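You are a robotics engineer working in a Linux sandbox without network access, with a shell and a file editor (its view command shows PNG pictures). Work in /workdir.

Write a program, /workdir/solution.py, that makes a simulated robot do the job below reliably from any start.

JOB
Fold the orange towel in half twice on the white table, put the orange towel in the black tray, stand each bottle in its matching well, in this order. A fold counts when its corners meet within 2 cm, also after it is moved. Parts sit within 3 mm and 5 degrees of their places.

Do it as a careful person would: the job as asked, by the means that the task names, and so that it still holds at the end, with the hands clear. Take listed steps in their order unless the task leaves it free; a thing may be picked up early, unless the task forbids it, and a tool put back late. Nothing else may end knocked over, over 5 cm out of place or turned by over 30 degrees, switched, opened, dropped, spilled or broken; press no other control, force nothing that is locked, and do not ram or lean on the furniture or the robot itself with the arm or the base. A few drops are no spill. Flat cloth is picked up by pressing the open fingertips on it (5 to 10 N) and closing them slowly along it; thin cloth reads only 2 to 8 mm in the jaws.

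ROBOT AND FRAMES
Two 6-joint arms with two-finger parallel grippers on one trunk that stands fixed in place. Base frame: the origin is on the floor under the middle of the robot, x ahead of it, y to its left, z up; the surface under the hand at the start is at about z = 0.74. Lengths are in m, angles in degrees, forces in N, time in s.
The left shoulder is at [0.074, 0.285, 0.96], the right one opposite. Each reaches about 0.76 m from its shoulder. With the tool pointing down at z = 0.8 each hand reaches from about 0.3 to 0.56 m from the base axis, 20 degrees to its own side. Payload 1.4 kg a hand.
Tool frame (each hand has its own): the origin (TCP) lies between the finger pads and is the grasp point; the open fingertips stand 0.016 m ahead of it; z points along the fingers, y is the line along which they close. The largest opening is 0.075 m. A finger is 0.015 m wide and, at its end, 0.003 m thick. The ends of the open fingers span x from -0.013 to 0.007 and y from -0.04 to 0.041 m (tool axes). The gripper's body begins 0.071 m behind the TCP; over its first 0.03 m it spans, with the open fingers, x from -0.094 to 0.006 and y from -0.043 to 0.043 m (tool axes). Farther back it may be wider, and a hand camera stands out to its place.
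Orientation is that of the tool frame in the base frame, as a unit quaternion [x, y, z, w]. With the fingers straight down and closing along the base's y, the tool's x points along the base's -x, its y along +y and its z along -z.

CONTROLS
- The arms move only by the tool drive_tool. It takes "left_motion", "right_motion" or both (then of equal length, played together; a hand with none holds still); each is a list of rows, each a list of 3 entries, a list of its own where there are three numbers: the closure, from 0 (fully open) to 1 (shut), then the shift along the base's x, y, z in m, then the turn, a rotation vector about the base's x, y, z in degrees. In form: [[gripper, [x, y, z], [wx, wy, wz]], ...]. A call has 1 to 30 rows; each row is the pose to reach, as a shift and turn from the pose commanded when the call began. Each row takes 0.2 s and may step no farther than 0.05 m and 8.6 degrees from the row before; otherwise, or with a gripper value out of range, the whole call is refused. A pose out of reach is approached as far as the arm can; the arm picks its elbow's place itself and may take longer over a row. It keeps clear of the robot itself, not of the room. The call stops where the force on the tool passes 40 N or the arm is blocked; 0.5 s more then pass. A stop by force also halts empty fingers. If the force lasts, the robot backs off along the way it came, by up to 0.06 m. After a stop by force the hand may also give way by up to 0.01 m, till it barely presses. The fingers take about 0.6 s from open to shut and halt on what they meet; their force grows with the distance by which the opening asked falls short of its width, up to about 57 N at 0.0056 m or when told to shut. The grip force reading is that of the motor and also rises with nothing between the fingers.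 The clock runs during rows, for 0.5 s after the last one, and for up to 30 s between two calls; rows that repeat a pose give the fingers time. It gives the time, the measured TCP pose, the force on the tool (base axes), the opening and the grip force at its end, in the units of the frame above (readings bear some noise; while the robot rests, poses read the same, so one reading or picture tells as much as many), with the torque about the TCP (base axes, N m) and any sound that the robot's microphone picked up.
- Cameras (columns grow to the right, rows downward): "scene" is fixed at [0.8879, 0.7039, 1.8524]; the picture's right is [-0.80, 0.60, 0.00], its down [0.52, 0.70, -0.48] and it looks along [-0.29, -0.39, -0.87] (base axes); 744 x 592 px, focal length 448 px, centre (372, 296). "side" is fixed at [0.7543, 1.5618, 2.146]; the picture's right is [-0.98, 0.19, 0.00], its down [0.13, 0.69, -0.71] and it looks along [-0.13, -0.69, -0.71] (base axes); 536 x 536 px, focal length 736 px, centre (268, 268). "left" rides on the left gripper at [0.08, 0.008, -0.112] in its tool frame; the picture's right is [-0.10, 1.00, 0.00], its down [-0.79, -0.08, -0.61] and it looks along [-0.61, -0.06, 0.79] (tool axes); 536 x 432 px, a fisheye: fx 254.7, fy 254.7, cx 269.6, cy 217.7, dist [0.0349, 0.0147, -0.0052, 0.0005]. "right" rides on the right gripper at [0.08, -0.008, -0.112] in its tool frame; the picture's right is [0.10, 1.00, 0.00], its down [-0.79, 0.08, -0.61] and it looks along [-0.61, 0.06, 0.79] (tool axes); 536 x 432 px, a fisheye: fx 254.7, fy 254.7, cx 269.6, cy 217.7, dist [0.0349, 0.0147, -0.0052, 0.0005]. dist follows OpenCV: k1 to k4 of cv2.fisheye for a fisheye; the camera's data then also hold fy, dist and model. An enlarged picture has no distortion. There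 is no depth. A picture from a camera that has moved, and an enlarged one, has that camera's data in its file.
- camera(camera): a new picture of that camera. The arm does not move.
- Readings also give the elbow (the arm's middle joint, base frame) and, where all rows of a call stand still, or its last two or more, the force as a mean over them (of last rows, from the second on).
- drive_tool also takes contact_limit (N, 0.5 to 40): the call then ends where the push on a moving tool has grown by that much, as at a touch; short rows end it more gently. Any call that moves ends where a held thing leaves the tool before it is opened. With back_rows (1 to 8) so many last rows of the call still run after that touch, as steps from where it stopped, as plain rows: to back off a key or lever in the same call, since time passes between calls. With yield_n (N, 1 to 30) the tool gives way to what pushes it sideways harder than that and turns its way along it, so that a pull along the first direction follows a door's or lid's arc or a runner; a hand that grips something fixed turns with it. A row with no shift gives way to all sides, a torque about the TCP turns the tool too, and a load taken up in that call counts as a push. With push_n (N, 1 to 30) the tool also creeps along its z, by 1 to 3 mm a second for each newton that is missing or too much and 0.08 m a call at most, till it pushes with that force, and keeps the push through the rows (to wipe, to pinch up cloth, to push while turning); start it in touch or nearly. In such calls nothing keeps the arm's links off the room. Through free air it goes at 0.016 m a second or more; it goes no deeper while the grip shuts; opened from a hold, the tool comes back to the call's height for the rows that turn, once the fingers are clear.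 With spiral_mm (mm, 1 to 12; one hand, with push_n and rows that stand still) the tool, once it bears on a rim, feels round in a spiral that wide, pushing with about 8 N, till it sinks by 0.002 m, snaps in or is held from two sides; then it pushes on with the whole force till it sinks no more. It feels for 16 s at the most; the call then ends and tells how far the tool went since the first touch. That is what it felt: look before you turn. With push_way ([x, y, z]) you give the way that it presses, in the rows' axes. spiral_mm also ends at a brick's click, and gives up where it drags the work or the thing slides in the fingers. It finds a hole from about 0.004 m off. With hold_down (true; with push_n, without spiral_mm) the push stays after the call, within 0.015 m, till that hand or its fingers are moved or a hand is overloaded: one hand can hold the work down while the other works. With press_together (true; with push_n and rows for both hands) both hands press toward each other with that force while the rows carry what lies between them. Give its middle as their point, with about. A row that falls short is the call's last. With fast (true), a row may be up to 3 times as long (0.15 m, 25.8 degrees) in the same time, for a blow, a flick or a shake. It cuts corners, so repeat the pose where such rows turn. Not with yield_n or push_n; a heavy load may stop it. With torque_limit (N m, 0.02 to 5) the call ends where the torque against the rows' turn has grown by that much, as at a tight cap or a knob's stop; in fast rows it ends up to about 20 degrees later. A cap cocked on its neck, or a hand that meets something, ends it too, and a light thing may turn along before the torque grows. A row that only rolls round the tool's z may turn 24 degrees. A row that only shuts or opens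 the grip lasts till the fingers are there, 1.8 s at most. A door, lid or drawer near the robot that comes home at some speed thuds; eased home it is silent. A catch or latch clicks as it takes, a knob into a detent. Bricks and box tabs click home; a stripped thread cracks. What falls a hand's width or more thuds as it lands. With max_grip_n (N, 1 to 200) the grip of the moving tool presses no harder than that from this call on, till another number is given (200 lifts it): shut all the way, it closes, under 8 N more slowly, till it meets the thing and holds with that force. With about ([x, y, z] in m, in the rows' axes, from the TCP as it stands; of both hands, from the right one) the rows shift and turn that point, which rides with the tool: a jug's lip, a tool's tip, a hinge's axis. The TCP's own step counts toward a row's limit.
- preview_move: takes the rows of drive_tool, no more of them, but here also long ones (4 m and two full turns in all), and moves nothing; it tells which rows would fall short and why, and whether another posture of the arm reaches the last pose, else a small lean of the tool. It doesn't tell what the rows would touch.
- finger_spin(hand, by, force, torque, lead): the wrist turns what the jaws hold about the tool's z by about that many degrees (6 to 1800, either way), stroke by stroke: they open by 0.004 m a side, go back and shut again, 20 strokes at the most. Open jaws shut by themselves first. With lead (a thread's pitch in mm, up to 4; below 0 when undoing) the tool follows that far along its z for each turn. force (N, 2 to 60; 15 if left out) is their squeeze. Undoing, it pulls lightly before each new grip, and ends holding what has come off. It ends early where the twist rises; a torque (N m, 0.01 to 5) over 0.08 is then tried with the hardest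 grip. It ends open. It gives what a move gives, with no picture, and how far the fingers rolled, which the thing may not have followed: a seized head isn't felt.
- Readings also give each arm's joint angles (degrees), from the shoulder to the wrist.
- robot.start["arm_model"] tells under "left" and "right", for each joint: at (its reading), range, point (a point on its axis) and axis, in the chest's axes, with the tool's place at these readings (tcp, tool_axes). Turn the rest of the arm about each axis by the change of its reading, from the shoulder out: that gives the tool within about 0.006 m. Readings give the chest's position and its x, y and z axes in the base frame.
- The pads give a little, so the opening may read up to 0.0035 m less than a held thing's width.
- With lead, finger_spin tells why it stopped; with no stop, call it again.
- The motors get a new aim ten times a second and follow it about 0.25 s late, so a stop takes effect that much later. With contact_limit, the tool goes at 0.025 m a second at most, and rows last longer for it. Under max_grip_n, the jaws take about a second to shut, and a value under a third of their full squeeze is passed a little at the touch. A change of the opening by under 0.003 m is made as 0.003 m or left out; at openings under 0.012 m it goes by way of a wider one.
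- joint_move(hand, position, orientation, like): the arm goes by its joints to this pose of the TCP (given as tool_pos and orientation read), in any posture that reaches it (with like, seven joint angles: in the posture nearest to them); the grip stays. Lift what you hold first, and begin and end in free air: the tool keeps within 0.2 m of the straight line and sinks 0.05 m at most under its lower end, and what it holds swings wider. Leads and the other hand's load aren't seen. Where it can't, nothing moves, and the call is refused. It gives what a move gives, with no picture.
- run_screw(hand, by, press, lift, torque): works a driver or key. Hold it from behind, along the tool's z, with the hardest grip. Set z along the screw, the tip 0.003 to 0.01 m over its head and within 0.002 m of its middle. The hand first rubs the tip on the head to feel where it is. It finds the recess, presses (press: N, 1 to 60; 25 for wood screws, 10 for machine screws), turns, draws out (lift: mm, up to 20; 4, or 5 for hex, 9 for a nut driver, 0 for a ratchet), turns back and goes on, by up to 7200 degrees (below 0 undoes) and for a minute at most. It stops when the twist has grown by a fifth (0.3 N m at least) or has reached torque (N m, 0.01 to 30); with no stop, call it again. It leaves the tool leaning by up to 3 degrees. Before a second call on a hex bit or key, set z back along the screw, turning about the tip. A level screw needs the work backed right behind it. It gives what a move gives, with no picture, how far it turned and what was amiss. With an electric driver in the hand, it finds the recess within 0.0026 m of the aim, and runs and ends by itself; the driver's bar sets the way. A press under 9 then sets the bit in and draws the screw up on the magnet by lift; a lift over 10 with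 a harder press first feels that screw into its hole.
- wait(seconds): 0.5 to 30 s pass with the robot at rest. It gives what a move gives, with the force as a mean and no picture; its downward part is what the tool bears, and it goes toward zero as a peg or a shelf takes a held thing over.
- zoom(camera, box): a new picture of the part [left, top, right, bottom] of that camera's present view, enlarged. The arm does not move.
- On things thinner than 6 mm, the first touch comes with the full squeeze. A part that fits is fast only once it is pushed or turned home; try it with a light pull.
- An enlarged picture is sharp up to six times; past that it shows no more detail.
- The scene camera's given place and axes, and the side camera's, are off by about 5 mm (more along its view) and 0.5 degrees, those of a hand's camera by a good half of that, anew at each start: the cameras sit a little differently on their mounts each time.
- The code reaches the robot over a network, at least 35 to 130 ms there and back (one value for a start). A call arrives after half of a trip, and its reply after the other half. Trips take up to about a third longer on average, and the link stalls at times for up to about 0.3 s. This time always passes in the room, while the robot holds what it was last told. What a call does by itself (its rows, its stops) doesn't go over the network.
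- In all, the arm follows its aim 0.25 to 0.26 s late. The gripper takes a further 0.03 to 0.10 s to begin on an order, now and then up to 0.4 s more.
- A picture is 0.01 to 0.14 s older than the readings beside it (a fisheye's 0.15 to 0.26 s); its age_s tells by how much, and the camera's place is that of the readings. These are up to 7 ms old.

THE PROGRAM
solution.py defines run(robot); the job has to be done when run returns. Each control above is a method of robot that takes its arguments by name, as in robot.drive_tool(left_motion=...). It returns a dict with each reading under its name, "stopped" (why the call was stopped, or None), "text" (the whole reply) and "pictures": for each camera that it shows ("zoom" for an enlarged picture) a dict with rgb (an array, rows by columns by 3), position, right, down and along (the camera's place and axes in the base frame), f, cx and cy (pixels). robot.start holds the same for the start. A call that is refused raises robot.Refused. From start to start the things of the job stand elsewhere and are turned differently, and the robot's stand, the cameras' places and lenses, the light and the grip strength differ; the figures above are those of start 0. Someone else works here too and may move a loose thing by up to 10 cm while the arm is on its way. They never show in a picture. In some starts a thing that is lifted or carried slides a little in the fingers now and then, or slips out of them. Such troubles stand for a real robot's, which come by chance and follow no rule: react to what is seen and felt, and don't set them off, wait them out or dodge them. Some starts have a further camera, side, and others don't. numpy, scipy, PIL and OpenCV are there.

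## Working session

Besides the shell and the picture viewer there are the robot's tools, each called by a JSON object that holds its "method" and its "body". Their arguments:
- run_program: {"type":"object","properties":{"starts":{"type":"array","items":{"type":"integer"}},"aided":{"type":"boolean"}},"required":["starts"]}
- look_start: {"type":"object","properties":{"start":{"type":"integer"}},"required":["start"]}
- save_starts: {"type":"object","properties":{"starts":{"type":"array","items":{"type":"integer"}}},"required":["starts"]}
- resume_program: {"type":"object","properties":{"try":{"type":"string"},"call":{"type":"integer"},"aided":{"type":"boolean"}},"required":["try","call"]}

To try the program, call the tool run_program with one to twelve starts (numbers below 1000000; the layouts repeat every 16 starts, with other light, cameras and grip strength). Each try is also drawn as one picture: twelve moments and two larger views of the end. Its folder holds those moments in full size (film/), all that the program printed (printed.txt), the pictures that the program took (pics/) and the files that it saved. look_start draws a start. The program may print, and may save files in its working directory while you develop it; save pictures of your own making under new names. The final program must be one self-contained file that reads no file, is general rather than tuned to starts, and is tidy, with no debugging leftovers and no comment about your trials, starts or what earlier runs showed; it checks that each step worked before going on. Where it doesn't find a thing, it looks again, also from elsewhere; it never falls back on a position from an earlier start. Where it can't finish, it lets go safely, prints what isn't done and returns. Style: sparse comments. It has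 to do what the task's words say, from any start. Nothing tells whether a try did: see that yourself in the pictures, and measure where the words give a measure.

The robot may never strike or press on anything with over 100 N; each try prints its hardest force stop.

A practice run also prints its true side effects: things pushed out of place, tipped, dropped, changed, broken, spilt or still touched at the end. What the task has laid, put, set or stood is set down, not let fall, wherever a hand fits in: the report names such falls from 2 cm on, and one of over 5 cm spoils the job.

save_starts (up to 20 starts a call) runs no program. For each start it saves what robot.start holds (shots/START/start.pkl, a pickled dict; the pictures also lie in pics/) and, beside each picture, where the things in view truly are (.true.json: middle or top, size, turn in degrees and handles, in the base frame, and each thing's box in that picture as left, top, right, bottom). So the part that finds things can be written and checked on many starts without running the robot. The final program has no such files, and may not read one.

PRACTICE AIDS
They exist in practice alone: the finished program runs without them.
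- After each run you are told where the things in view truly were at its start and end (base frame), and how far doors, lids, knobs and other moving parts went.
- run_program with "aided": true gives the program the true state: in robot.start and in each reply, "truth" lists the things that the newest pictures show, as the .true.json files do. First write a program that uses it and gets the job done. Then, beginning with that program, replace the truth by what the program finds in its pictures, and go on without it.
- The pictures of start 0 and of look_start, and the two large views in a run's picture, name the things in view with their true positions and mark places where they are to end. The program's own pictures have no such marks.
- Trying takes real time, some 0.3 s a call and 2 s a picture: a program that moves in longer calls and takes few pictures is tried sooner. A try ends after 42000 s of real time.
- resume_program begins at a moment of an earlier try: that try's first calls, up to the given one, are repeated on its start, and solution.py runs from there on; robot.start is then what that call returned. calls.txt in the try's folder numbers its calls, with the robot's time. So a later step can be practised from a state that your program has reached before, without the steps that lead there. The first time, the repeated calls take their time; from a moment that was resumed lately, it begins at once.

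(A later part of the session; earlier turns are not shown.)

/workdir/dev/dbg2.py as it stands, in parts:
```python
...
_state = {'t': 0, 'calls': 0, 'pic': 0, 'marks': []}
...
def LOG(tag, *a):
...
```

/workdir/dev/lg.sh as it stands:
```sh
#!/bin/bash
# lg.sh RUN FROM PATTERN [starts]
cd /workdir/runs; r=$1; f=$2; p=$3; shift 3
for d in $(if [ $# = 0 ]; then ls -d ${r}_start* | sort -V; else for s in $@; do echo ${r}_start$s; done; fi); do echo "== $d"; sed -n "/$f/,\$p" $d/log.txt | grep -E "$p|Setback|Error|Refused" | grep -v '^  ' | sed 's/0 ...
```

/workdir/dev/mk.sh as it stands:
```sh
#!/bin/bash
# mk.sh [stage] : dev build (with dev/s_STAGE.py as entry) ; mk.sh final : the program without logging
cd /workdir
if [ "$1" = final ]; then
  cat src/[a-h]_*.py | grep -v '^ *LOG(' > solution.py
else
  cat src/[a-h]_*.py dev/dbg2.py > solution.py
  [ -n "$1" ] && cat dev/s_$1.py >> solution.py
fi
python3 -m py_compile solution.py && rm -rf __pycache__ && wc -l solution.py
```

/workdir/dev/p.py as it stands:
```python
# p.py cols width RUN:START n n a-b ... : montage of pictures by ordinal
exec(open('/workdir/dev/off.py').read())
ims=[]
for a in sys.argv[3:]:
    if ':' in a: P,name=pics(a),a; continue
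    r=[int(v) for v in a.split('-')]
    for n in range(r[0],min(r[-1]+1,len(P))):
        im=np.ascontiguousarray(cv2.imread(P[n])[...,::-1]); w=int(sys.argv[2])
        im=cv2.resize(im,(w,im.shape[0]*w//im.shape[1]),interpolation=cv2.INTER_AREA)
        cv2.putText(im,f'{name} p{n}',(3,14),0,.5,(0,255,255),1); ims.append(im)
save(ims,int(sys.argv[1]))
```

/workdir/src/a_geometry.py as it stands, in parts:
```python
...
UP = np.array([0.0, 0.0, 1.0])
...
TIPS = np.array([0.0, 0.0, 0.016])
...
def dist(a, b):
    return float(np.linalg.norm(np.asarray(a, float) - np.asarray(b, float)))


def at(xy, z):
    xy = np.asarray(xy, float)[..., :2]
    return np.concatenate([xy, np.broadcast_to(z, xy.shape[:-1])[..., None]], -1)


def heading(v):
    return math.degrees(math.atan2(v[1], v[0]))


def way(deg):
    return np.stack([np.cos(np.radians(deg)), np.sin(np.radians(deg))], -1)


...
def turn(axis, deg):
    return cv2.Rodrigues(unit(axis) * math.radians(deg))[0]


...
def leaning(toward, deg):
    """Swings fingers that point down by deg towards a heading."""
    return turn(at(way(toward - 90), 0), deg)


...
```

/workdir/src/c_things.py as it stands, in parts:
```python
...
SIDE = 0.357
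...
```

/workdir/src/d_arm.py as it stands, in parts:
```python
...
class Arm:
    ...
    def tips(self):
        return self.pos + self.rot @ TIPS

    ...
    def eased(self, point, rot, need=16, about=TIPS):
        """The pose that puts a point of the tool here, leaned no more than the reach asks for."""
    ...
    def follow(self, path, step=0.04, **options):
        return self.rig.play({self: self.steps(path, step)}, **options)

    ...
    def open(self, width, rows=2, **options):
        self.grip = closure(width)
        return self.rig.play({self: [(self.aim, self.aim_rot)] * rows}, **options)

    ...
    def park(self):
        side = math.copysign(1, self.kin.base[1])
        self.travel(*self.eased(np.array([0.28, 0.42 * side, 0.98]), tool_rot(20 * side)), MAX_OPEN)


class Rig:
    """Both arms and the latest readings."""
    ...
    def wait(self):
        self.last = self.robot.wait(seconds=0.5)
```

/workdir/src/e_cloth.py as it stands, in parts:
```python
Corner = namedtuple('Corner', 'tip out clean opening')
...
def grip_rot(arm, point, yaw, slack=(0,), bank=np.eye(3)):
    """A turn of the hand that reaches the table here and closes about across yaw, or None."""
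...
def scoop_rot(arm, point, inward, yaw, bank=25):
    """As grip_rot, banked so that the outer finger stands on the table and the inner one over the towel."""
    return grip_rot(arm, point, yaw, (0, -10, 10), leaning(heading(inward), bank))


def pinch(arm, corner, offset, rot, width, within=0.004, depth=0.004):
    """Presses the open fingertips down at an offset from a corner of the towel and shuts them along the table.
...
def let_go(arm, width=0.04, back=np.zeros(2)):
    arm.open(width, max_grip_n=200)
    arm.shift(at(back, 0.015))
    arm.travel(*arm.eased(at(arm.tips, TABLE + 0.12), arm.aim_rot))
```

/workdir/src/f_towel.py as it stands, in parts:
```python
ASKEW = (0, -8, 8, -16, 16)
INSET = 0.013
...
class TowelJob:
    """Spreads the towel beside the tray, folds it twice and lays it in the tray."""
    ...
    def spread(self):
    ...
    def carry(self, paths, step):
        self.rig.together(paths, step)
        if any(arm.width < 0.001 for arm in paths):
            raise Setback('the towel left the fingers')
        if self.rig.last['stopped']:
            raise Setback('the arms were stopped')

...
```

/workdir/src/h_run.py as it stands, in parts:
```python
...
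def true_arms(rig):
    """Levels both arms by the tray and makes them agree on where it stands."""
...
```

{"method": "run_program", "body": {"starts": [0,1,2,3,4,7,8,12], "aided": true}}

```text
start 0: the program ran to its end; ended at 157 s after 117 calls; force stops 0; side effects: pk towel is still touched; picture: runs/035_start0/film.png
truly, at the start (base frame, m): orange towel middle [0.423, 0.229, 0.76], its own corners [[0.398, 0.278, 0.743], [0.293, 0.218, 0.743], [0.557, 0.095, 0.746], [0.434, 0.325, 0.747]], 35% lying open; white table top [0.55, 0.065, 0.74], turned -90.0 degrees; black tray top [0.37, -0.158, 0.744], turned -90.0 degrees; glaze bottle middle [0.266, -0.332, 0.795], turned 4.0 degrees; polish bottle middle [0.383, -0.345, 0.795], turned -53.0 degrees; sealant bottle middle [0.661, -0.224, 0.79], turned -32.0 degrees; compound bottle middle [0.274, -0.435, 0.79], turned 103.0 degrees; wax bottle middle [0.682, -0.352, 0.785], turned -171.0 degrees; black tray middle [0.37, -0.125, 0.755], turned -90.0 degrees
truly, at the end (base frame, m): orange towel middle [0.421, 0.288, 0.761], its own corners [[0.364, 0.43, 0.847], [0.342, 0.094, 0.826], [0.299, 0.164, 0.743], [0.45, 0.445, 0.744]], 46% lying open; white table top [0.55, 0.065, 0.74], turned -90.0 degrees; black tray top [0.37, -0.158, 0.744], turned -90.0 degrees; glaze bottle middle [0.266, -0.332, 0.795], turned 4.0 degrees; polish bottle middle [0.383, -0.345, 0.795], turned -53.0 degrees; sealant bottle middle [0.661, -0.224, 0.79], turned -32.0 degrees; compound bottle middle [0.274, -0.435, 0.79], turned 103.0 degrees; wax bottle middle [0.682, -0.352, 0.785], turned -171.0 degrees; black tray middle [0.37, -0.125, 0.755], turned -90.0 degrees

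start 1: the program ran to its end; ended at 133 s after 92 calls; force stops 0; side effects: pk towel is still touched; picture: runs/035_start1/film.png
truly, at the start (base frame, m): orange towel middle [0.506, 0.284, 0.761], its own corners [[0.497, 0.341, 0.743], [0.38, 0.297, 0.743], [0.609, 0.182, 0.745], [0.541, 0.387, 0.744]], 31% lying open; white table top [0.6, 0.065, 0.74], turned -90.0 degrees; black tray top [0.42, -0.158, 0.744], turned -90.0 degrees; glaze bottle middle [0.331, -0.355, 0.795], turned 174.0 degrees; polish bottle middle [0.449, -0.423, 0.795], turned 26.0 degrees; sealant bottle middle [0.375, -0.418, 0.79], turned -113.0 degrees; compound bottle middle [0.449, -0.331, 0.79], turned 153.0 degrees; wax bottle middle [0.698, -0.322, 0.785], turned 121.0 degrees; black tray middle [0.42, -0.125, 0.755], turned -90.0 degrees
truly, at the end (base frame, m): orange towel middle [0.446, 0.254, 0.763], its own corners [[0.392, 0.417, 0.747], [0.364, 0.429, 0.836], [0.344, 0.102, 0.843], [0.423, 0.064, 0.743]], 49% lying open; white table top [0.6, 0.065, 0.74], turned -90.0 degrees; black tray top [0.42, -0.158, 0.744], turned -90.0 degrees; glaze bottle middle [0.331, -0.355, 0.795], turned 174.0 degrees; polish bottle middle [0.449, -0.423, 0.795], turned 26.0 degrees; sealant bottle middle [0.375, -0.418, 0.79], turned -113.0 degrees; compound bottle middle [0.449, -0.331, 0.79], turned 153.0 degrees; wax bottle middle [0.698, -0.322, 0.785], turned 121.0 degrees; black tray middle [0.42, -0.125, 0.755], turned -90.0 degrees

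start 2: the program ran to its end; ended at 225 s after 172 calls; force stops 0; side effects: none; picture: runs/035_start2/film.png
truly, at the start (base frame, m): orange towel middle [0.401, 0.299, 0.761], its own corners [[0.381, 0.376, 0.743], [0.305, 0.28, 0.743], [0.555, 0.202, 0.746], [0.42, 0.399, 0.753]], 31% lying open; white table top [0.5, 0.165, 0.74], turned -90.0 degrees; black tray top [0.32, -0.058, 0.744], turned -90.0 degrees; glaze bottle middle [0.23, -0.24, 0.795], turned -153.0 degrees; polish bottle middle [0.319, -0.304, 0.795], turned 35.0 degrees; sealant bottle middle [0.592, -0.2, 0.79], turned -62.0 degrees; compound bottle middle [0.459, -0.337, 0.79], turned 74.0 degrees; wax bottle middle [0.611, -0.043, 0.785], turned -3.0 degrees; black tray middle [0.32, -0.025, 0.755], turned -90.0 degrees; timing belt middle [0.38, -0.685, 0.751], turned 0.0 degrees; brown kit box lid flap middle [0.335, -0.791, 0.741], turned to 0.0 degrees (shut 90.0, open 0.0)
truly, at the end (base frame, m): orange towel middle [0.436, 0.372, 0.745], its own corners [[0.238, 0.489, 0.743], [0.328, 0.152, 0.743], [0.616, 0.24, 0.75], [0.577, 0.588, 0.743]], 89% lying open; white table top [0.5, 0.165, 0.74], turned -90.0 degrees; black tray top [0.32, -0.058, 0.744], turned -90.0 degrees; glaze bottle middle [0.23, -0.24, 0.795], turned -153.0 degrees; polish bottle middle [0.319, -0.304, 0.795], turned 35.0 degrees; sealant bottle middle [0.592, -0.2, 0.79], turned -62.0 degrees; compound bottle middle [0.459, -0.337, 0.79], turned 74.0 degrees; wax bottle middle [0.611, -0.043, 0.785], turned -3.0 degrees; timing belt middle [0.38, -0.685, 0.751], turned 0.0 degrees
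truly, parts that move: brown kit box lid flap turns from 90 (shut) to 0 (open) degrees: 0 at the start, 0 to 0 on the way, 0 at the end

start 3: the program ran to its end; ended at 171 s after 126 calls; force stops 0; side effects: pk towel is still touched; picture: runs/035_start3/film.png
truly, at the start (base frame, m): orange towel middle [0.486, 0.254, 0.76], its own corners [[0.396, 0.308, 0.743], [0.38, 0.19, 0.743], [0.67, 0.215, 0.745], [0.472, 0.356, 0.745]], 33% lying open; white table top [0.6, 0.065, 0.74], turned -90.0 degrees; black tray top [0.42, -0.158, 0.744], turned -90.0 degrees; glaze bottle middle [0.506, -0.456, 0.795], turned -60.0 degrees; polish bottle middle [0.4, -0.483, 0.795], turned 138.0 degrees; sealant bottle middle [0.682, -0.286, 0.79], turned 160.0 degrees; compound bottle middle [0.368, -0.352, 0.79], turned 158.0 degrees; wax bottle middle [0.59, -0.333, 0.785], turned 37.0 degrees; black tray middle [0.42, -0.125, 0.755], turned -90.0 degrees; timing belt middle [0.48, -0.785, 0.751], turned 0.0 degrees; brown kit box lid flap middle [0.435, -0.891, 0.741], turned to 0.0 degrees (shut 90.0, open 0.0)
truly, at the end (base frame, m): orange towel middle [0.46, 0.272, 0.758], its own corners [[0.364, 0.107, 0.823], [0.369, 0.111, 0.747], [0.421, 0.463, 0.743], [0.386, 0.435, 0.828]], 49% lying open; white table top [0.6, 0.065, 0.74], turned -90.0 degrees; black tray top [0.42, -0.158, 0.744], turned -90.0 degrees; glaze bottle middle [0.506, -0.456, 0.795], turned -60.0 degrees; polish bottle middle [0.4, -0.483, 0.795], turned 138.0 degrees; sealant bottle middle [0.682, -0.286, 0.79], turned 160.0 degrees; compound bottle middle [0.368, -0.352, 0.79], turned 158.0 degrees; wax bottle middle [0.59, -0.333, 0.785], turned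 37.0 degrees; black tray middle [0.42, -0.125, 0.755], turned -90.0 degrees
truly, parts that move: brown kit box lid flap turns from 90 (shut) to 0 (open) degrees: 0 at the start, 0 to 0 on the way, 0 at the end

start 4: the program ran to its end; ended at 167 s after 125 calls; force stops 0; side effects: pk towel is still touched; picture: runs/035_start4/film.png
truly, at the start (base frame, m): orange towel middle [0.543, 0.241, 0.76], its own corners [[0.516, 0.29, 0.743], [0.416, 0.228, 0.743], [0.679, 0.142, 0.745], [0.58, 0.362, 0.744]], 34% lying open; white table top [0.65, 0.015, 0.74], turned -90.0 degrees; black tray top [0.47, -0.208, 0.744], turned -90.0 degrees; glaze bottle middle [0.37, -0.38, 0.795], turned -150.0 degrees; polish bottle middle [0.534, -0.501, 0.795], turned -34.0 degrees; sealant bottle middle [0.709, -0.353, 0.79], turned -66.0 degrees; compound bottle middle [0.383, -0.514, 0.79], turned -171.0 degrees; wax bottle middle [0.491, -0.424, 0.785], turned 53.0 degrees; black tray middle [0.47, -0.175, 0.755], turned -90.0 degrees
truly, at the end (base frame, m): orange towel middle [0.477, 0.224, 0.763], its own corners [[0.402, 0.365, 0.829], [0.416, 0.04, 0.827], [0.386, 0.072, 0.743], [0.451, 0.42, 0.743]], 45% lying open; white table top [0.65, 0.015, 0.74], turned -90.0 degrees; black tray top [0.47, -0.208, 0.744], turned -90.0 degrees; glaze bottle middle [0.37, -0.38, 0.795], turned -150.0 degrees; polish bottle middle [0.534, -0.501, 0.795], turned -34.0 degrees; sealant bottle middle [0.709, -0.353, 0.79], turned -66.0 degrees; compound bottle middle [0.383, -0.514, 0.79], turned -171.0 degrees; wax bottle middle [0.491, -0.424, 0.785], turned 53.0 degrees; black tray middle [0.47, -0.175, 0.755], turned -90.0 degrees

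start 7: the program ran to its end; ended at 211 s after 158 calls; force stops 0; side effects: pk towel is still touched; picture: runs/035_start7/film.png
truly, at the start (base frame, m): orange towel middle [0.398, 0.407, 0.759], its own corners [[0.324, 0.462, 0.743], [0.294, 0.348, 0.743], [0.573, 0.357, 0.745], [0.408, 0.523, 0.743]], 31% lying open; white table top [0.55, 0.115, 0.74], turned -90.0 degrees; black tray top [0.37, -0.108, 0.744], turned -90.0 degrees; glaze bottle middle [0.327, -0.305, 0.795], turned 20.0 degrees; polish bottle middle [0.395, -0.37, 0.795], turned 10.0 degrees; sealant bottle middle [0.257, -0.414, 0.79], turned 83.0 degrees; compound bottle middle [0.481, -0.403, 0.79], turned 16.0 degrees; wax bottle middle [0.638, -0.307, 0.785], turned 86.0 degrees; black tray middle [0.37, -0.075, 0.755], turned -90.0 degrees
truly, at the end (base frame, m): orange towel middle [0.459, 0.32, 0.763], its own corners [[0.375, 0.492, 0.835], [0.363, 0.157, 0.826], [0.388, 0.151, 0.743], [0.435, 0.505, 0.743]], 49% lying open; white table top [0.55, 0.115, 0.74], turned -90.0 degrees; black tray top [0.37, -0.108, 0.744], turned -90.0 degrees; glaze bottle middle [0.327, -0.305, 0.795], turned 20.0 degrees; polish bottle middle [0.395, -0.37, 0.795], turned 10.0 degrees; sealant bottle middle [0.257, -0.414, 0.79], turned 83.0 degrees; compound bottle middle [0.481, -0.403, 0.79], turned 16.0 degrees; wax bottle middle [0.638, -0.307, 0.785], turned 86.0 degrees; black tray middle [0.37, -0.075, 0.755], turned -90.0 degrees

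start 8: the program ran to its end; ended at 145 s after 107 calls; force stops 0; side effects: pk towel is still touched; picture: runs/035_start8/film.png
truly, at the start (base frame, m): orange towel middle [0.514, 0.331, 0.757], its own corners [[0.42, 0.381, 0.743], [0.425, 0.267, 0.743], [0.696, 0.282, 0.746], [0.507, 0.446, 0.744]], 37% lying open; white table top [0.6, 0.165, 0.74], turned -90.0 degrees; black tray top [0.42, -0.058, 0.744], turned -90.0 degrees; glaze bottle middle [0.317, -0.303, 0.795], turned -42.0 degrees; polish bottle middle [0.559, -0.305, 0.795], turned 73.0 degrees; sealant bottle middle [0.497, -0.231, 0.79], turned 166.0 degrees; compound bottle middle [0.666, -0.306, 0.79], turned -68.0 degrees; wax bottle middle [0.35, -0.231, 0.785], turned 157.0 degrees; black tray middle [0.42, -0.025, 0.755], turned -90.0 degrees; timing belt middle [0.48, -0.685, 0.751], turned 0.0 degrees; brown kit box lid flap middle [0.435, -0.791, 0.741], turned to 0.0 degrees (shut 90.0, open 0.0)
truly, at the end (base frame, m): orange towel middle [0.437, 0.381, 0.76], its own corners [[0.363, 0.206, 0.828], [0.351, 0.214, 0.747], [0.383, 0.569, 0.743], [0.364, 0.539, 0.824]], 46% lying open; white table top [0.6, 0.165, 0.74], turned -90.0 degrees; black tray top [0.42, -0.058, 0.744], turned -90.0 degrees; glaze bottle middle [0.317, -0.303, 0.795], turned -42.0 degrees; polish bottle middle [0.559, -0.305, 0.795], turned 73.0 degrees; sealant bottle middle [0.497, -0.231, 0.79], turned 166.0 degrees; compound bottle middle [0.666, -0.306, 0.79], turned -68.0 degrees; wax bottle middle [0.35, -0.231, 0.785], turned 157.0 degrees; black tray middle [0.42, -0.025, 0.755], turned -90.0 degrees
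truly, parts that move: brown kit box lid flap turns from 90 (shut) to 0 (open) degrees: 0 at the start, 0 to 0 on the way, 0 at the end

start 12: the program ran to its end; ended at 163 s after 119 calls; force stops 0; side effects: pk towel is still touched; picture: runs/035_start12/film.png
truly, at the start (base frame, m): orange towel middle [0.568, 0.34, 0.758], its own corners [[0.517, 0.393, 0.743], [0.452, 0.284, 0.743], [0.734, 0.286, 0.746], [0.581, 0.444, 0.743]], 36% lying open; white table top [0.65, 0.115, 0.74], turned -90.0 degrees; black tray top [0.47, -0.108, 0.744], turned -90.0 degrees; glaze bottle middle [0.397, -0.325, 0.795], turned 175.0 degrees; polish bottle middle [0.549, -0.28, 0.795], turned -102.0 degrees; sealant bottle middle [0.729, -0.203, 0.79], turned 67.0 degrees; compound bottle middle [0.321, -0.295, 0.79], turned -160.0 degrees; wax bottle middle [0.527, -0.355, 0.785], turned 179.0 degrees; black tray middle [0.47, -0.075, 0.755], turned -90.0 degrees; timing belt middle [0.53, -0.735, 0.751], turned 0.0 degrees; brown kit box lid flap middle [0.485, -0.841, 0.741], turned to 0.0 degrees (shut 90.0, open 0.0); brown kit box left lid wing middle [0.374, -0.943, 0.741], turned to 0.0 degrees (shut 90.0, open 0.0)
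truly, at the end (base frame, m): orange towel middle [0.54, 0.345, 0.746], its own corners [[0.417, 0.557, 0.777], [0.334, 0.233, 0.743], [0.666, 0.128, 0.756], [0.739, 0.458, 0.743]], 90% lying open; white table top [0.65, 0.115, 0.74], turned -90.0 degrees; black tray top [0.47, -0.108, 0.744], turned -90.0 degrees; glaze bottle middle [0.397, -0.325, 0.795], turned 175.0 degrees; polish bottle middle [0.549, -0.28, 0.795], turned -102.0 degrees; sealant bottle middle [0.729, -0.203, 0.79], turned 67.0 degrees; compound bottle middle [0.321, -0.295, 0.79], turned -160.0 degrees; wax bottle middle [0.527, -0.355, 0.785], turned 179.0 degrees; black tray middle [0.47, -0.075, 0.755], turned -90.0 degrees
truly, parts that move: brown kit box lid flap turns from 90 (shut) to 0 (open) degrees: 0 at the start, 0 to 0 on the way, 0 at the end; brown kit box left lid wing turns from 90 (shut) to 0 (open) degrees: 0 at the start, 0 to 0 on the way, 0 at the end
```

```bash
cd /workdir; dev/lg.sh 035 'stage fold1' 'stub|snap|call|lower'
```

```text
== 035_start0
[94 p20] stub left None [-15.3  10.9  19.8]
[111 p24] stub right [  9.3 -12.8] [ -7.8 -19.7  -3.1]
[114 p25] snap (178 141 758) (31 -44 355) (295 460 822) (-76 -37 306)
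[117 p26] lower left [.3086 .4321] None
[117 p26] crash Traceback (most recent call last):
<run_path>.Setback: the towel did not lie down straight
== 035_start1
[69 p15] stub left [-13.9   4. ] [-9.2  8.2  8.1]
[86 p19] stub right None [-7.4 -5.2  9.2]
[89 p20] snap (280 98 841) (-70 0 276) (209 403 810) (14 21 311)
[92 p21] lower left [.3023 .4377] None
[92 p21] crash Traceback (most recent call last):
<run_path>.Setback: the towel did not lie down straight
== 035_start2
[172 p33] crash Traceback (most recent call last):
<run_path>.Setback: the fingers did not catch the towel
== 035_start3
[98 p20] stub left None [7.1 2.2 0.9]
[120 p25] stub right None [-2.8 -4.9 -5.2]
[123 p26] snap (237 111 787) (-5 2 329) (236 463 819) (11 -30 302)
[126 p27] lower left [.3105 .4457] None
[126 p27] crash Traceback (most recent call last):
<run_path>.Setback: the towel did not lie down straight
== 035_start4
[102 p20] stub left None [ -5.5 -12.4   0. ]
[119 p24] stub right [  7.  -16.3] [ 4.8  0.8 -2.6]
[122 p25] snap (248 64 786) (37 -23 333) (317 401 826) (-49 -34 289)
[125 p26] lower left [.3378 .3881] None
[125 p26] crash Traceback (most recent call last):
<run_path>.Setback: the towel did not lie down straight
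== 035_start7
[135 p28] stub left None [-0.9  6.7  1.5]
[152 p32] stub right [29.8 -1.6] [ -2.5 -13.9  -5.6]
[155 p33] snap (278 140 805) (-46 19 305) (278 494 813) (-44 -7 305)
[158 p34] lower left [.3035 .4957] None
[158 p34] crash Traceback (most recent call last):
<run_path>.Setback: the towel did not lie down straight
== 035_start8
[84 p18] stub left None [-10.1  17.2  -2.8]
[101 p22] stub right None [  5.2 -12.   -5.7]
[104 p23] snap (215 209 776) (16 -1 332) (236 563 801) (-9 -27 317)
[107 p24] lower left [.3048 .5329] None
[107 p24] crash Traceback (most recent call last):
<run_path>.Setback: the towel did not lie down straight
== 035_start12
[115 p23] stub left None [-10.8   9.1  11.5]
[119 p24] crash Traceback (most recent call last):
<run_path>.Setback: the towel is not where it was
```

```bash
cd /workdir && python3 dev/p.py 4 450 035:0 20 25 26 035:1 20 21 035:3 26 035:7 33 035:8 23 && dev/lg.sh 035 'stage fold1' 'touch|held|hover' 2 3 12
```

```text
== 035_start2
[161 p31] hover left [-15.7   0.3]
[165 p32] touch left floor .7445 miss [-4.1  2.5] False (-.3000 -.4000 4.2000)
[170 p33] touch left floor .7472 miss [-2.3  0.5] False (-.7000 -.3000 .7000)
[172 p33] held left .0000
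<run_path>.Setback: the fingers did not catch the towel
== 035_start3
[90 p18] hover left [ 0.8 -4.8]
[94 p19] touch left floor .7453 miss [-2.  -1.8] False (-1.0000 -.2000 6.8000)
[96 p19] held left .0036
[102 p21] hover right [-6.2  7.8]
[106 p22] touch right floor .7470 miss [-9.5 -7.6] False (-1.5000 -2.2000 5.2000)
[111 p23] touch right floor .7471 miss [2.6 3.3] False (.5000 .0000 4.3000)
[116 p24] touch right floor .7470 miss [ .0953 -.9911] False (.8000 -.1000 5.0000)
[118 p24] held right .0026
<run_path>.Setback: the towel did not lie down straight
== 035_start12
[102 p20] hover left [-24.2   4.7]
[106 p21] touch left floor .7452 miss [-4.5  1.5] False (-1.8000 -1.3000 7.5000)
[111 p22] touch left floor .7458 miss [-.1164 -1.0014] False (-1.3000 -1.0000 4.8000)
[113 p22] held left .0053
<run_path>.Setback: the towel is not where it was
```

View /tmp/m.png

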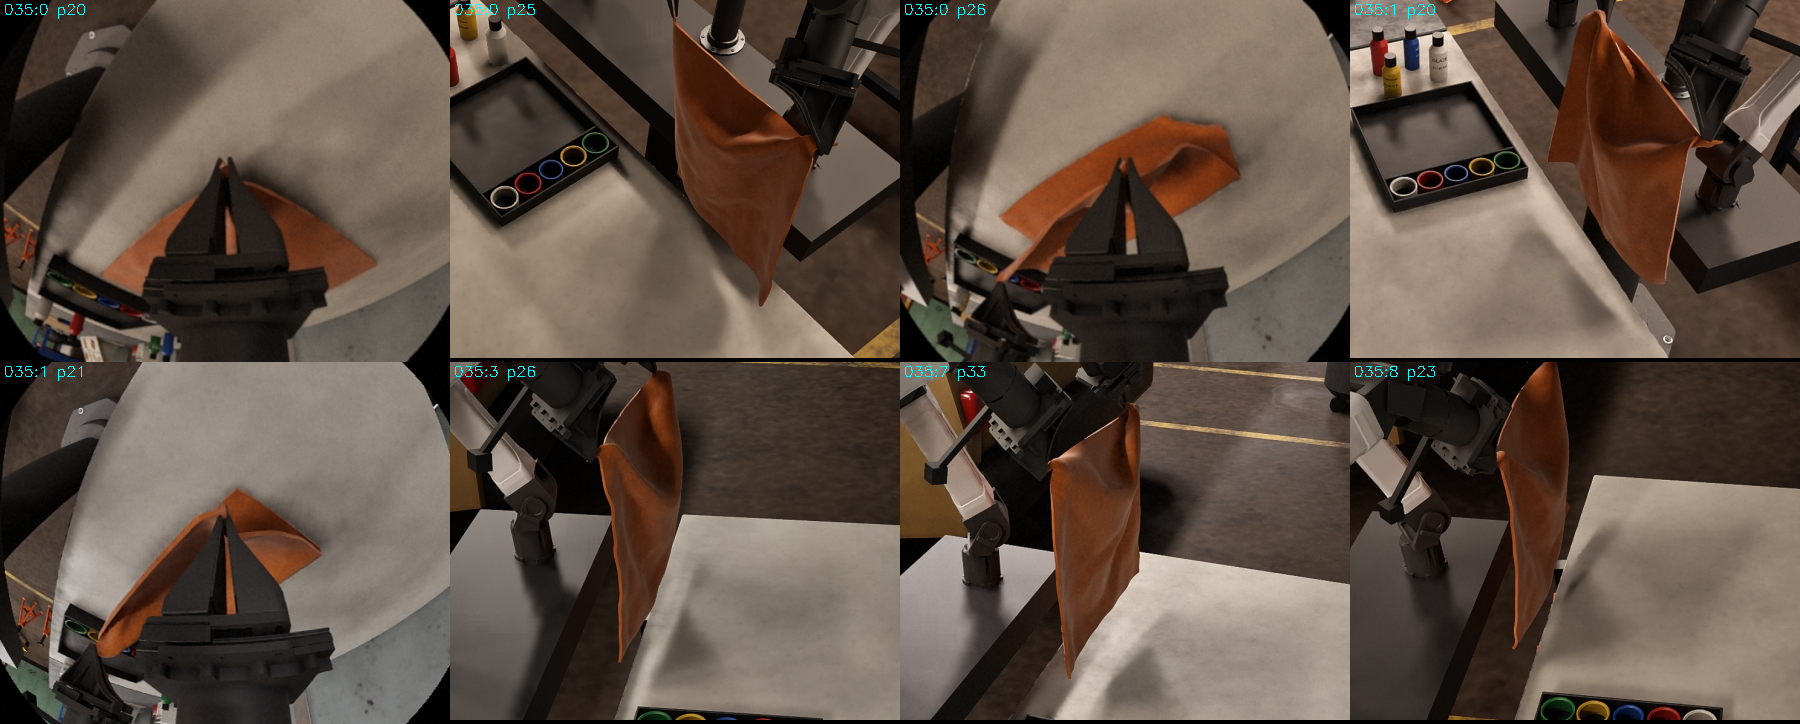

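```bash
cd /workdir && cat > dev/s_rep.py <<'E'


def corners(rig, arm):
    rig.robot.camera(camera=arm.hand)
    return _state['corners'].copy()


def stage(robot):
    rig = Rig(robot)
    job = TowelJob(rig, true_arms(rig))
    job.spread()
    LOG('stage', 'rep')
    rig.left.park()
    kinds = [('tip', 0.013, 0), ('tip', 0.02, 0), ('scoop', 0.012, 25), ('scoop', 0.02, 25), ('scoop', 0.0, 10), ('scoop', 0.015, 38), ('scoop', -0.01, 0)]
    for rep in range(2):
      for arm, sign in ((rig.left, -1), (rig.right, 1)):
        for kind, inset, bank in kinds:
            C = _state['corners']
            near = C[np.argsort(C[:, 0])[:2]]
            r, l = near[np.argsort(near[:, 1])]
            across, c = heading(l - r), (r if sign > 0 else l)
            i = np.linalg.norm(C - c, axis=1).argmin()
            inward = across - 90 + 45 * sign
            corner = Corner(c[:2], -way(inward), 1.0, 90)
            if kind == 'tip':
                offset, rot, width = inset * way(inward), grip_rot(arm, c[:2], inward, ASKEW), 0.06
            else:
                offset, width = sign * 0.03 * way(across) + inset * way(across - 90), 0.06
                rot = scoop_rot(arm, c[:2] + offset, way(across - 90), across, bank)
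            keep = {}
            play = rig.play
            def spy(plans, **k):
                if k.get('max_grip_n') == 40 and not keep:
                    keep.update(tips=arm.tips, C=_state['corners'].copy())
                return play(plans, **k)
            rig.play = spy
            try:
                pinch(arm, corner, offset, rot, width, 0.003)
                w = arm.width
                home = keep['tips'][:2]
                out = leaning(across - 90, 35 - bank) @ rot if kind == 'scoop' else rot
                pose = lambda d, h, q: (at(home + d * way(across - 90), arm.floor + h) - q @ TIPS, q)
                arm.follow([pose(0.02, 0.1, rot), pose(0.02, 0.04, out), pose(0, 0.03, out)], 0.02)
                rig.wait()
                home = home + (arm.aim - arm.pos)[:2]
                arm.follow([pose(0, 0.01, out)], 0.01)
                rig.wait()
                moved, w2 = arm.tips[:2] - keep['tips'][:2], arm.width
                held = corners(rig, arm)[i]
                arm.open(0.04 if kind == 'tip' else 0.02, max_grip_n=200)
                arm.follow([pose(-0.005 if kind == 'tip' else -0.02, 0.03, out), pose(-0.01, 0.1, rot)], 0.02)
                end = corners(rig, arm)[i]
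                rel = lambda p: (1000 * np.array([(p[:2] - keep['C'][i][:2] - moved) @ way(across - 90), sign * (p[:2] - keep['C'][i][:2] - moved) @ way(across), p[2] - 0.743])).round().astype(int).tolist()
                LOG('rep', kind, inset, bank, arm.hand, w, w2, rel(held), rel(end))
            except Setback as e:
                LOG('rep', kind, inset, bank, arm.hand, 'MISS', str(e)[:22])
                let_go(arm)
                corners(rig, arm)
            rig.play = play
        arm.park()
E
dev/mk.sh rep
```

```text
1219 solution.py
```

{"method": "run_program", "body": {"starts": [1,3,7], "aided": true}}

```text
start 1: the program ran to its end; ended at 742 s after 610 calls; force stops 0; side effects: none; picture: runs/036_start1/film.png
truly, at the start (base frame, m): orange towel middle [0.506, 0.284, 0.761], its own corners [[0.497, 0.341, 0.743], [0.38, 0.297, 0.743], [0.609, 0.182, 0.745], [0.541, 0.387, 0.744]], 31% lying open; white table top [0.6, 0.065, 0.74], turned -90.0 degrees; black tray top [0.42, -0.158, 0.744], turned -90.0 degrees; glaze bottle middle [0.331, -0.355, 0.795], turned 174.0 degrees; polish bottle middle [0.449, -0.423, 0.795], turned 26.0 degrees; sealant bottle middle [0.375, -0.418, 0.79], turned -113.0 degrees; compound bottle middle [0.449, -0.331, 0.79], turned 153.0 degrees; wax bottle middle [0.698, -0.322, 0.785], turned 121.0 degrees; black tray middle [0.42, -0.125, 0.755], turned -90.0 degrees
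truly, at the end (base frame, m): orange towel middle [0.374, 0.247, 0.741], its own corners [[0.224, 0.314, 0.649], [0.274, 0.032, 0.763], [0.594, 0.159, 0.749], [0.451, 0.485, 0.743]], 90% lying open; white table top [0.6, 0.065, 0.74], turned -90.0 degrees; black tray top [0.42, -0.158, 0.744], turned -90.0 degrees; glaze bottle middle [0.331, -0.355, 0.795], turned 174.0 degrees; polish bottle middle [0.449, -0.423, 0.795], turned 26.0 degrees; sealant bottle middle [0.375, -0.418, 0.79], turned -113.0 degrees; compound bottle middle [0.449, -0.331, 0.79], turned 153.0 degrees; wax bottle middle [0.698, -0.322, 0.785], turned 121.0 degrees; black tray middle [0.42, -0.125, 0.755], turned -90.0 degrees

start 3: the program ran to its end; ended at 760 s after 666 calls; force stops 0; side effects: none; picture: runs/036_start3/film.png
truly, at the start (base frame, m): orange towel middle [0.486, 0.254, 0.76], its own corners [[0.396, 0.308, 0.743], [0.38, 0.19, 0.743], [0.67, 0.215, 0.745], [0.472, 0.356, 0.745]], 33% lying open; white table top [0.6, 0.065, 0.74], turned -90.0 degrees; black tray top [0.42, -0.158, 0.744], turned -90.0 degrees; glaze bottle middle [0.506, -0.456, 0.795], turned -60.0 degrees; polish bottle middle [0.4, -0.483, 0.795], turned 138.0 degrees; sealant bottle middle [0.682, -0.286, 0.79], turned 160.0 degrees; compound bottle middle [0.368, -0.352, 0.79], turned 158.0 degrees; wax bottle middle [0.59, -0.333, 0.785], turned 37.0 degrees; black tray middle [0.42, -0.125, 0.755], turned -90.0 degrees; timing belt middle [0.48, -0.785, 0.751], turned 0.0 degrees; brown kit box lid flap middle [0.435, -0.891, 0.741], turned to 0.0 degrees (shut 90.0, open 0.0)
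truly, at the end (base frame, m): orange towel middle [0.44, 0.328, 0.745], its own corners [[0.224, 0.214, 0.742], [0.562, 0.124, 0.743], [0.648, 0.467, 0.749], [0.295, 0.512, 0.748]], 93% lying open; white table top [0.6, 0.065, 0.74], turned -90.0 degrees; black tray top [0.42, -0.158, 0.744], turned -90.0 degrees; glaze bottle middle [0.506, -0.456, 0.795], turned -60.0 degrees; polish bottle middle [0.4, -0.483, 0.795], turned 138.0 degrees; sealant bottle middle [0.682, -0.286, 0.79], turned 160.0 degrees; compound bottle middle [0.368, -0.352, 0.79], turned 158.0 degrees; wax bottle middle [0.59, -0.333, 0.785], turned 37.0 degrees; black tray middle [0.42, -0.125, 0.755], turned -90.0 degrees
truly, parts that move: brown kit box lid flap turns from 90 (shut) to 0 (open) degrees: 0 at the start, 0 to 0 on the way, 0 at the end

start 7: the program ran to its end; ended at 819 s after 691 calls; force stops 0; side effects: none; picture: runs/036_start7/film.png
truly, at the start (base frame, m): orange towel middle [0.398, 0.407, 0.759], its own corners [[0.324, 0.462, 0.743], [0.294, 0.348, 0.743], [0.573, 0.357, 0.745], [0.408, 0.523, 0.743]], 31% lying open; white table top [0.55, 0.115, 0.74], turned -90.0 degrees; black tray top [0.37, -0.108, 0.744], turned -90.0 degrees; glaze bottle middle [0.327, -0.305, 0.795], turned 20.0 degrees; polish bottle middle [0.395, -0.37, 0.795], turned 10.0 degrees; sealant bottle middle [0.257, -0.414, 0.79], turned 83.0 degrees; compound bottle middle [0.481, -0.403, 0.79], turned 16.0 degrees; wax bottle middle [0.638, -0.307, 0.785], turned 86.0 degrees; black tray middle [0.37, -0.075, 0.755], turned -90.0 degrees
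truly, at the end (base frame, m): orange towel middle [0.45, 0.359, 0.743], its own corners [[0.228, 0.466, 0.743], [0.332, 0.138, 0.744], [0.656, 0.245, 0.751], [0.567, 0.586, 0.743]], 98% lying open; white table top [0.55, 0.115, 0.74], turned -90.0 degrees; black tray top [0.37, -0.108, 0.744], turned -90.0 degrees; glaze bottle middle [0.327, -0.305, 0.795], turned 20.0 degrees; polish bottle middle [0.395, -0.37, 0.795], turned 10.0 degrees; sealant bottle middle [0.257, -0.414, 0.79], turned 83.0 degrees; compound bottle middle [0.481, -0.403, 0.79], turned 16.0 degrees; wax bottle middle [0.638, -0.307, 0.785], turned 86.0 degrees; timing belt middle [0.43, -0.735, 0.751], turned 0.0 degrees; black tray middle [0.37, -0.075, 0.755], turned -90.0 degrees
```

```bash
cd /workdir; grep -h -A8 crash runs/036*/log.txt | tail -n 9; grep -h '] rep' runs/036*/log.txt | cut -d' ' -f4- | sed 's/0\.0/./g' | sort -s -k1,3 | awk '{k=$1" "$2" "$3; if(k!=p){printf "\n%s:\n",k;p=k}; $1=$2=$3=""; printf "%s |",$0}'
```

```text
scoop -.100 0:
   left .032 .032 (-19 -1 9) (-22 -1 0) |   right .026 .026 (-22 8 0) (-25 -10 0) |   left MISS the hand did not get d |   right .026 .026 (-16 -2 39) (-7 -2 30) |   left .025 .024 (-20 1 21) (-23 -9 8) |   right .024 .024 (-9 3 22) (-26 10 2) |   left .025 .025 (-16 2 18) (-20 -12 6) |   right MISS the hand did not get d |   left MISS the fingers did not ca |   right MISS the fingers did not ca |   left MISS the fingers did not ca |   right .025 .025 (-9 2 17) (-20 -16 1) |
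scoop .000 10:
   left .029 .029 (0 1 5) (-10 -3 0) |   right .017 .017 (-6 7 23) (-15 -9 4) |   left MISS the towel is out of re |   right .026 .026 (-7 -8 18) (-12 -12 3) |   left .019 .016 (-3 -2 20) (-10 -10 6) |   right .019 .019 (2 2 24) (-11 -4 4) |   left .020 .019 (-5 -1 11) (-7 -13 5) |   right .027 .027 (-22 5 14) (-27 11 15) |   left MISS the fingers did not ca |   right .025 .025 (2 0 9) (-19 -23 3) |   left .027 .027 (10 2 10) (-19 2 13) |   right .027 .025 (-8 0 16) (-19 -11 0) |
scoop .120 25:
   left MISS the towel is not where |   right MISS the fingers did not ca |   left MISS the towel is out of re |   right .035 .035 (7 -2 11) (-6 -22 0) |   left MISS the towel is not where |   right .018 .016 (15 3 27) (-1 -2 4) |   left MISS the towel is not where |   right .025 .025 (6 -7 6) (3 -13 5) |   left MISS the towel is not where |   right .015 .015 (8 -3 13) (-6 -16 11) |   left MISS the towel is not where |   right .018 .018 (2 1 20) (-6 -15 2) |
scoop .150 38:
   left MISS the towel is not where |   right .023 .023 (8 -2 26) (3 -15 2) |   left MISS the towel is out of re |   right .026 .026 (14 -5 12) (6 -5 0) |   left MISS the towel is not where |   right .025 .025 (12 -6 21) (1 -4 3) |   left MISS the towel is not where |   right MISS the hand did not get d |   left MISS the towel is not where |   right .025 .025 (7 -2 24) (1 -19 1) |   left MISS the towel is not where |   right MISS the fingers did not ca |
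scoop .200 25:
   left MISS the towel is not where |   right .041 .041 (4 13 6) (-2 -17 1) |   left MISS the towel is out of re |   right .032 .029 (9 10 1) (7 -9 0) |   left MISS the towel is not where |   right .016 .016 (18 -3 29) (1 -1 3) |   left MISS the towel is not where |   right .027 .027 (12 -6 20) (2 -9 3) |   left MISS the towel is not where |   right MISS the fingers did not ca |   left MISS the towel is not where |   right .025 .025 (11 3 18) (6 -18 3) |
tip .130 0:
   left .061 .061 (-1 -3 11) (-16 2 0) |   right .020 .020 (0 -2 12) (-15 -37 0) |   left .038 .038 (2 0 7) (-6 4 5) |   right .035 .035 (3 -2 18) (-19 -23 0) |   left .031 .031 (6 1 12) (-13 8 0) |   right .037 .037 (1 1 11) (-7 -3 0) |   left .027 .027 (7 -2 27) (-21 -8 10) |   right MISS the hand did not get d |   left .037 .037 (4 4 14) (-9 8 11) |   right MISS the hand did not get d |   left .047 .047 (10 12 30) (-1 -6 21) |   right .015 .015 (3 -8 11) (-13 -19 0) |
tip .200 0:
   left .038 .038 (0 0 27) (12 -18 0) |   right .026 .026 (6 2 11) (9 -37 0) |   left .043 .043 (-1 2 14) (-17 11 6) |   right .038 .038 (6 4 22) (-9 -6 0) |   left .039 .039 (9 8 36) (-14 2 2) |   right .037 .037 (0 1 24) (-16 23 5) |   left .027 .027 (8 3 20) (-16 -2 1) |   right MISS the hand did not get d |   left .045 .045 (-5 2 16) (-22 26 0) |   right MISS the hand did not get d |   left .043 .043 (-3 2 41) (-23 13 22) |   right .020 .020 (7 -4 14) (-6 -14 0) |
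```

```bash
cd /workdir && cat > dev/s_hang.py <<'E'


def stage(robot):
    rig = Rig(robot)
    job = TowelJob(rig, true_arms(rig))
    right, left = job.spread()
    LOG('stage', 'hang')
    sign = {rig.left: -1, rig.right: 1}
    across, turns, shift = heading(left.tip - right.tip), {}, {}
    rig.left.park()
    for arm, corner in zip((rig.right, rig.left), (right, left)):
        inward = across - 90 + 45 * sign[arm]
        rot = grip_rot(arm, corner.tip, inward, ASKEW)
        shift[arm] = pinch(arm, corner, INSET * way(inward), rot, 0.055, 0.003) - corner.tip
        turns[arm] = turn(UP, -across) @ rot

    def edge(middle, z, across=90, twist=0, slack=0.0):
        return {arm: arm.eased(at(middle - sign[arm] * (half - slack) * way(across) + shift[arm] + INSET * way(across - 90 + 45 * sign[arm]), z),
                               turn(UP, across + twist * sign[arm]) @ turns[arm]) for arm in sign}

    def sweep(legs, step):
        job.carry({arm: [leg[arm] for leg in legs] for arm in sign}, step)

    half = min(dist(left.tip, right.tip), SIDE) / 2 - 0.002
    start, goal = (left.tip + right.tip) / 2, job.low + [0, SIDE / 2]
    LOG('goal', goal, half)
    sweep([edge(start + [0.04, 0], 0.9, across), edge((start + goal) / 2, 1.0, (across + 90) / 2)], 0.03)
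    for twist, slack in ((0, 0), (35, 0), (35, -0.008), (35, 0.01), (60, 0)):
        LOG('variant', twist, slack)
        sweep([edge(goal - [0.02, 0], 1.08, 90, twist, slack), edge(np.array([max(goal[0] - 0.09, 0.23), goal[1]]), 1.11, 90, twist, slack)], 0.03)
        rig.wait()
        LOG('snap', rig, at(goal, 0.95), 0.28)
        legs = [(-0.03, 1.04), (0.03, 1.0), (0.15, 1.0), (0.19, 0.92)]
        sweep([edge(goal + [x, 0], z, 90, twist, slack) for x, z in legs] + [edge(goal + [0.135, 0], 0.875)], 0.03)
        LOG('snap', rig, at(goal + [0.08, 0], 0.8), 0.24)
E
dev/mk.sh hang
```

```text
1194 solution.py
```

{"method": "run_program", "body": {"starts": [1,8], "aided": true}}

```text
start 1: the program ran to its end; ended at 156 s after 104 calls; force stops 0; side effects: pk towel is still touched; picture: runs/037_start1/film.png
truly, at the start (base frame, m): orange towel middle [0.506, 0.284, 0.761], its own corners [[0.497, 0.341, 0.743], [0.38, 0.297, 0.743], [0.609, 0.182, 0.745], [0.541, 0.387, 0.744]], 31% lying open; white table top [0.6, 0.065, 0.74], turned -90.0 degrees; black tray top [0.42, -0.158, 0.744], turned -90.0 degrees; glaze bottle middle [0.331, -0.355, 0.795], turned 174.0 degrees; polish bottle middle [0.449, -0.423, 0.795], turned 26.0 degrees; sealant bottle middle [0.375, -0.418, 0.79], turned -113.0 degrees; compound bottle middle [0.449, -0.331, 0.79], turned 153.0 degrees; wax bottle middle [0.698, -0.322, 0.785], turned 121.0 degrees; black tray middle [0.42, -0.125, 0.755], turned -90.0 degrees
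truly, at the end (base frame, m): orange towel middle [0.459, 0.272, 0.791], its own corners [[0.455, 0.405, 0.851], [0.439, 0.091, 0.867], [0.321, 0.137, 0.743], [0.449, 0.472, 0.743]], 40% lying open; white table top [0.6, 0.065, 0.74], turned -90.0 degrees; black tray top [0.42, -0.158, 0.744], turned -90.0 degrees; glaze bottle middle [0.331, -0.355, 0.795], turned 174.0 degrees; polish bottle middle [0.449, -0.423, 0.795], turned 26.0 degrees; sealant bottle middle [0.375, -0.418, 0.79], turned -113.0 degrees; compound bottle middle [0.449, -0.331, 0.79], turned 153.0 degrees; wax bottle middle [0.698, -0.322, 0.785], turned 121.0 degrees; black tray middle [0.42, -0.125, 0.755], turned -90.0 degrees

start 8: the program ran to its end; ended at 189 s after 137 calls; force stops 0; side effects: pk towel is still touched; picture: runs/037_start8/film.png
truly, at the start (base frame, m): orange towel middle [0.514, 0.331, 0.757], its own corners [[0.42, 0.381, 0.743], [0.425, 0.267, 0.743], [0.696, 0.282, 0.746], [0.507, 0.446, 0.744]], 37% lying open; white table top [0.6, 0.165, 0.74], turned -90.0 degrees; black tray top [0.42, -0.058, 0.744], turned -90.0 degrees; glaze bottle middle [0.317, -0.303, 0.795], turned -42.0 degrees; polish bottle middle [0.559, -0.305, 0.795], turned 73.0 degrees; sealant bottle middle [0.497, -0.231, 0.79], turned 166.0 degrees; compound bottle middle [0.666, -0.306, 0.79], turned -68.0 degrees; wax bottle middle [0.35, -0.231, 0.785], turned 157.0 degrees; black tray middle [0.42, -0.025, 0.755], turned -90.0 degrees; timing belt middle [0.48, -0.685, 0.751], turned 0.0 degrees; brown kit box lid flap middle [0.435, -0.791, 0.741], turned to 0.0 degrees (shut 90.0, open 0.0)
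truly, at the end (base frame, m): orange towel middle [0.335, 0.35, 0.88], its own corners [[0.311, 0.189, 1.031], [0.327, 0.162, 0.745], [0.33, 0.52, 0.743], [0.333, 0.522, 1.029]], 20% lying open; white table top [0.6, 0.165, 0.74], turned -90.0 degrees; black tray top [0.42, -0.058, 0.744], turned -90.0 degrees; glaze bottle middle [0.317, -0.303, 0.795], turned -42.0 degrees; polish bottle middle [0.559, -0.305, 0.795], turned 73.0 degrees; sealant bottle middle [0.497, -0.231, 0.79], turned 166.0 degrees; compound bottle middle [0.666, -0.306, 0.79], turned -68.0 degrees; wax bottle middle [0.35, -0.231, 0.785], turned 157.0 degrees; black tray middle [0.42, -0.025, 0.755], turned -90.0 degrees
truly, parts that move: brown kit box lid flap turns from 90 (shut) to 0 (open) degrees: 0 at the start, 0 to 0 on the way, 0 at the end
```

```bash
cd /workdir; dev/lg.sh 037 'stage hang' 'goal|held|variant|snap|call'
```

```text
== 037_start1
[68 p14] held right .0029
[78 p16] held left .0052
[78 p16] goal [0.31   .2581] .1710
[79 p16] variant 0 0
[82 p17] snap (237 119 804) (-11 -31 296) (275 454 864) (-31 -46 228)
[84 p18] snap (395 126 743) (44 -36 128) (481 472 743) (-24 -64 108)
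[84 p18] variant 35 0
[87 p19] snap (242 100 809) (-12 -13 293) (252 447 851) (-11 -40 234)
[89 p20] snap (394 111 743) (48 -22 131) (448 463 743) (8 -58 110)
[89 p20] variant 35 -.0080
[92 p21] snap (225 103 809) (4 -19 293) (268 441 848) (-31 -28 233)
[94 p22] snap (402 111 743) (39 -22 127) (459 463 743) (-4 -60 108)
[94 p22] variant 35 .0100
[97 p23] snap (279 111 798) (-49 -13 301) (245 452 857) (-1 -53 229)
[99 p24] snap (358 129 743) (87 -37 136) (496 422 743) (-40 -17 109)
[99 p24] variant 60 0
[102 p25] snap (220 114 787) (9 -24 314) (261 454 855) (-19 -45 229)
[104 p26] snap (321 137 743) (118 -46 124) (449 472 743) (6 -67 108)
== 037_start8
[101 p21] held right .0046
[111 p23] held left .0040
[111 p23] goal [.3111 .3543] .1685
[112 p23] variant 0 0
[115 p24] snap (195 190 793) (26 6 296) (196 536 782) (20 -20 322)
[117 p25] snap (363 183 747) (75 11 116) (348 537 743) (88 -17 129)
[117 p25] variant 35 0
[118 p25] call left astray [ 28.5  -1.6 -16.1] 6.2000 left hand out of reach, approached as far as the arm can: row 11 (row 11: joint 6 at its end (1 
[118 p25] call right astray [ 24.1  -0.2 -16.3] 1.1000 left hand out of reach, approached as far as the arm can: row 11 (row 11: joint 6 at its end (1
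[120 p26] snap (243 180 785) (9 13 296) (287 529 768) (-40 -8 328)
[122 p27] snap (367 171 743) (67 23 130) (338 526 743) (101 -4 140)
[122 p27] variant 35 -.0080
[123 p27] call left astray [ 41.7   0.5 -20.5] 6.7000 left hand out of reach, approached as far as the arm can: row 11 (row 11: joint 6 at its end (1 
[123 p27] call right astray [19.9  3.6 -8.9] .4000 left hand out of reach, approached as far as the arm can: row 11 (row 11: joint 6 at its end (1 is 
[125 p28] snap (259 169 793) (-11 19 296) (296 520 764) (-35 9 328)
[127 p29] snap (350 168 743) (85 22 131) (333 524 743) (105 -4 138)
[127 p29] variant 35 .0100
[128 p29] call left astray [11.2 -0.1 -6.9] 1.7000 left hand out of reach, approached as far as the arm can: row 12 (row 12: joint 6 at its end (1 is 
[128 p29] call right  [-0.7 -2.9 -3.5] .8000 left hand out of reach, approached as far as the arm can: row 12 (row 12: joint 6 at its end (1 is at the
[130 p30] snap (251 178 798) (-24 22 295) (175 521 782) (54 -10 324)
[132 p31] snap (352 171 743) (83 20 132) (329 527 743) (108 -7 142)
[132 p31] variant 60 0
[133 p31] call left astray [113.6   2.8 -83.4] 26.8000 left hand out of reach, approached as far as the arm can: row 8 (row 8: joint 6 at its end (1 i
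[133 p31] call right astray [ 89.9  -2.  -74.8] 12.6000 left hand out of reach, approached as far as the arm can: row 8 (row 8: joint 6 at its end (1 
[135 p32] snap (336 166 743) (-12 22 282) (329 524 743) (5 -2 285)
[136 p32] call left astray [-110.3   -5.7  148.7] 47.3000 left hand out of reach, approached as far as the arm can: row 1 (row 1: joint 6 at its end (
[136 p32] call right astray [-129.3   -6.   164.9] 52.3000 left hand out of reach, approached as far as the arm can: row 1 (row 1: joint 6 at its end 
[137 p33] snap (327 162 745) (-16 27 286) (330 520 743) (3 2 286)
```

```bash
cd /workdir && python3 dev/p.py 4 450 037:1 17 18 19 20 037:8 24 25 26 27
```

```text
(no output)
```

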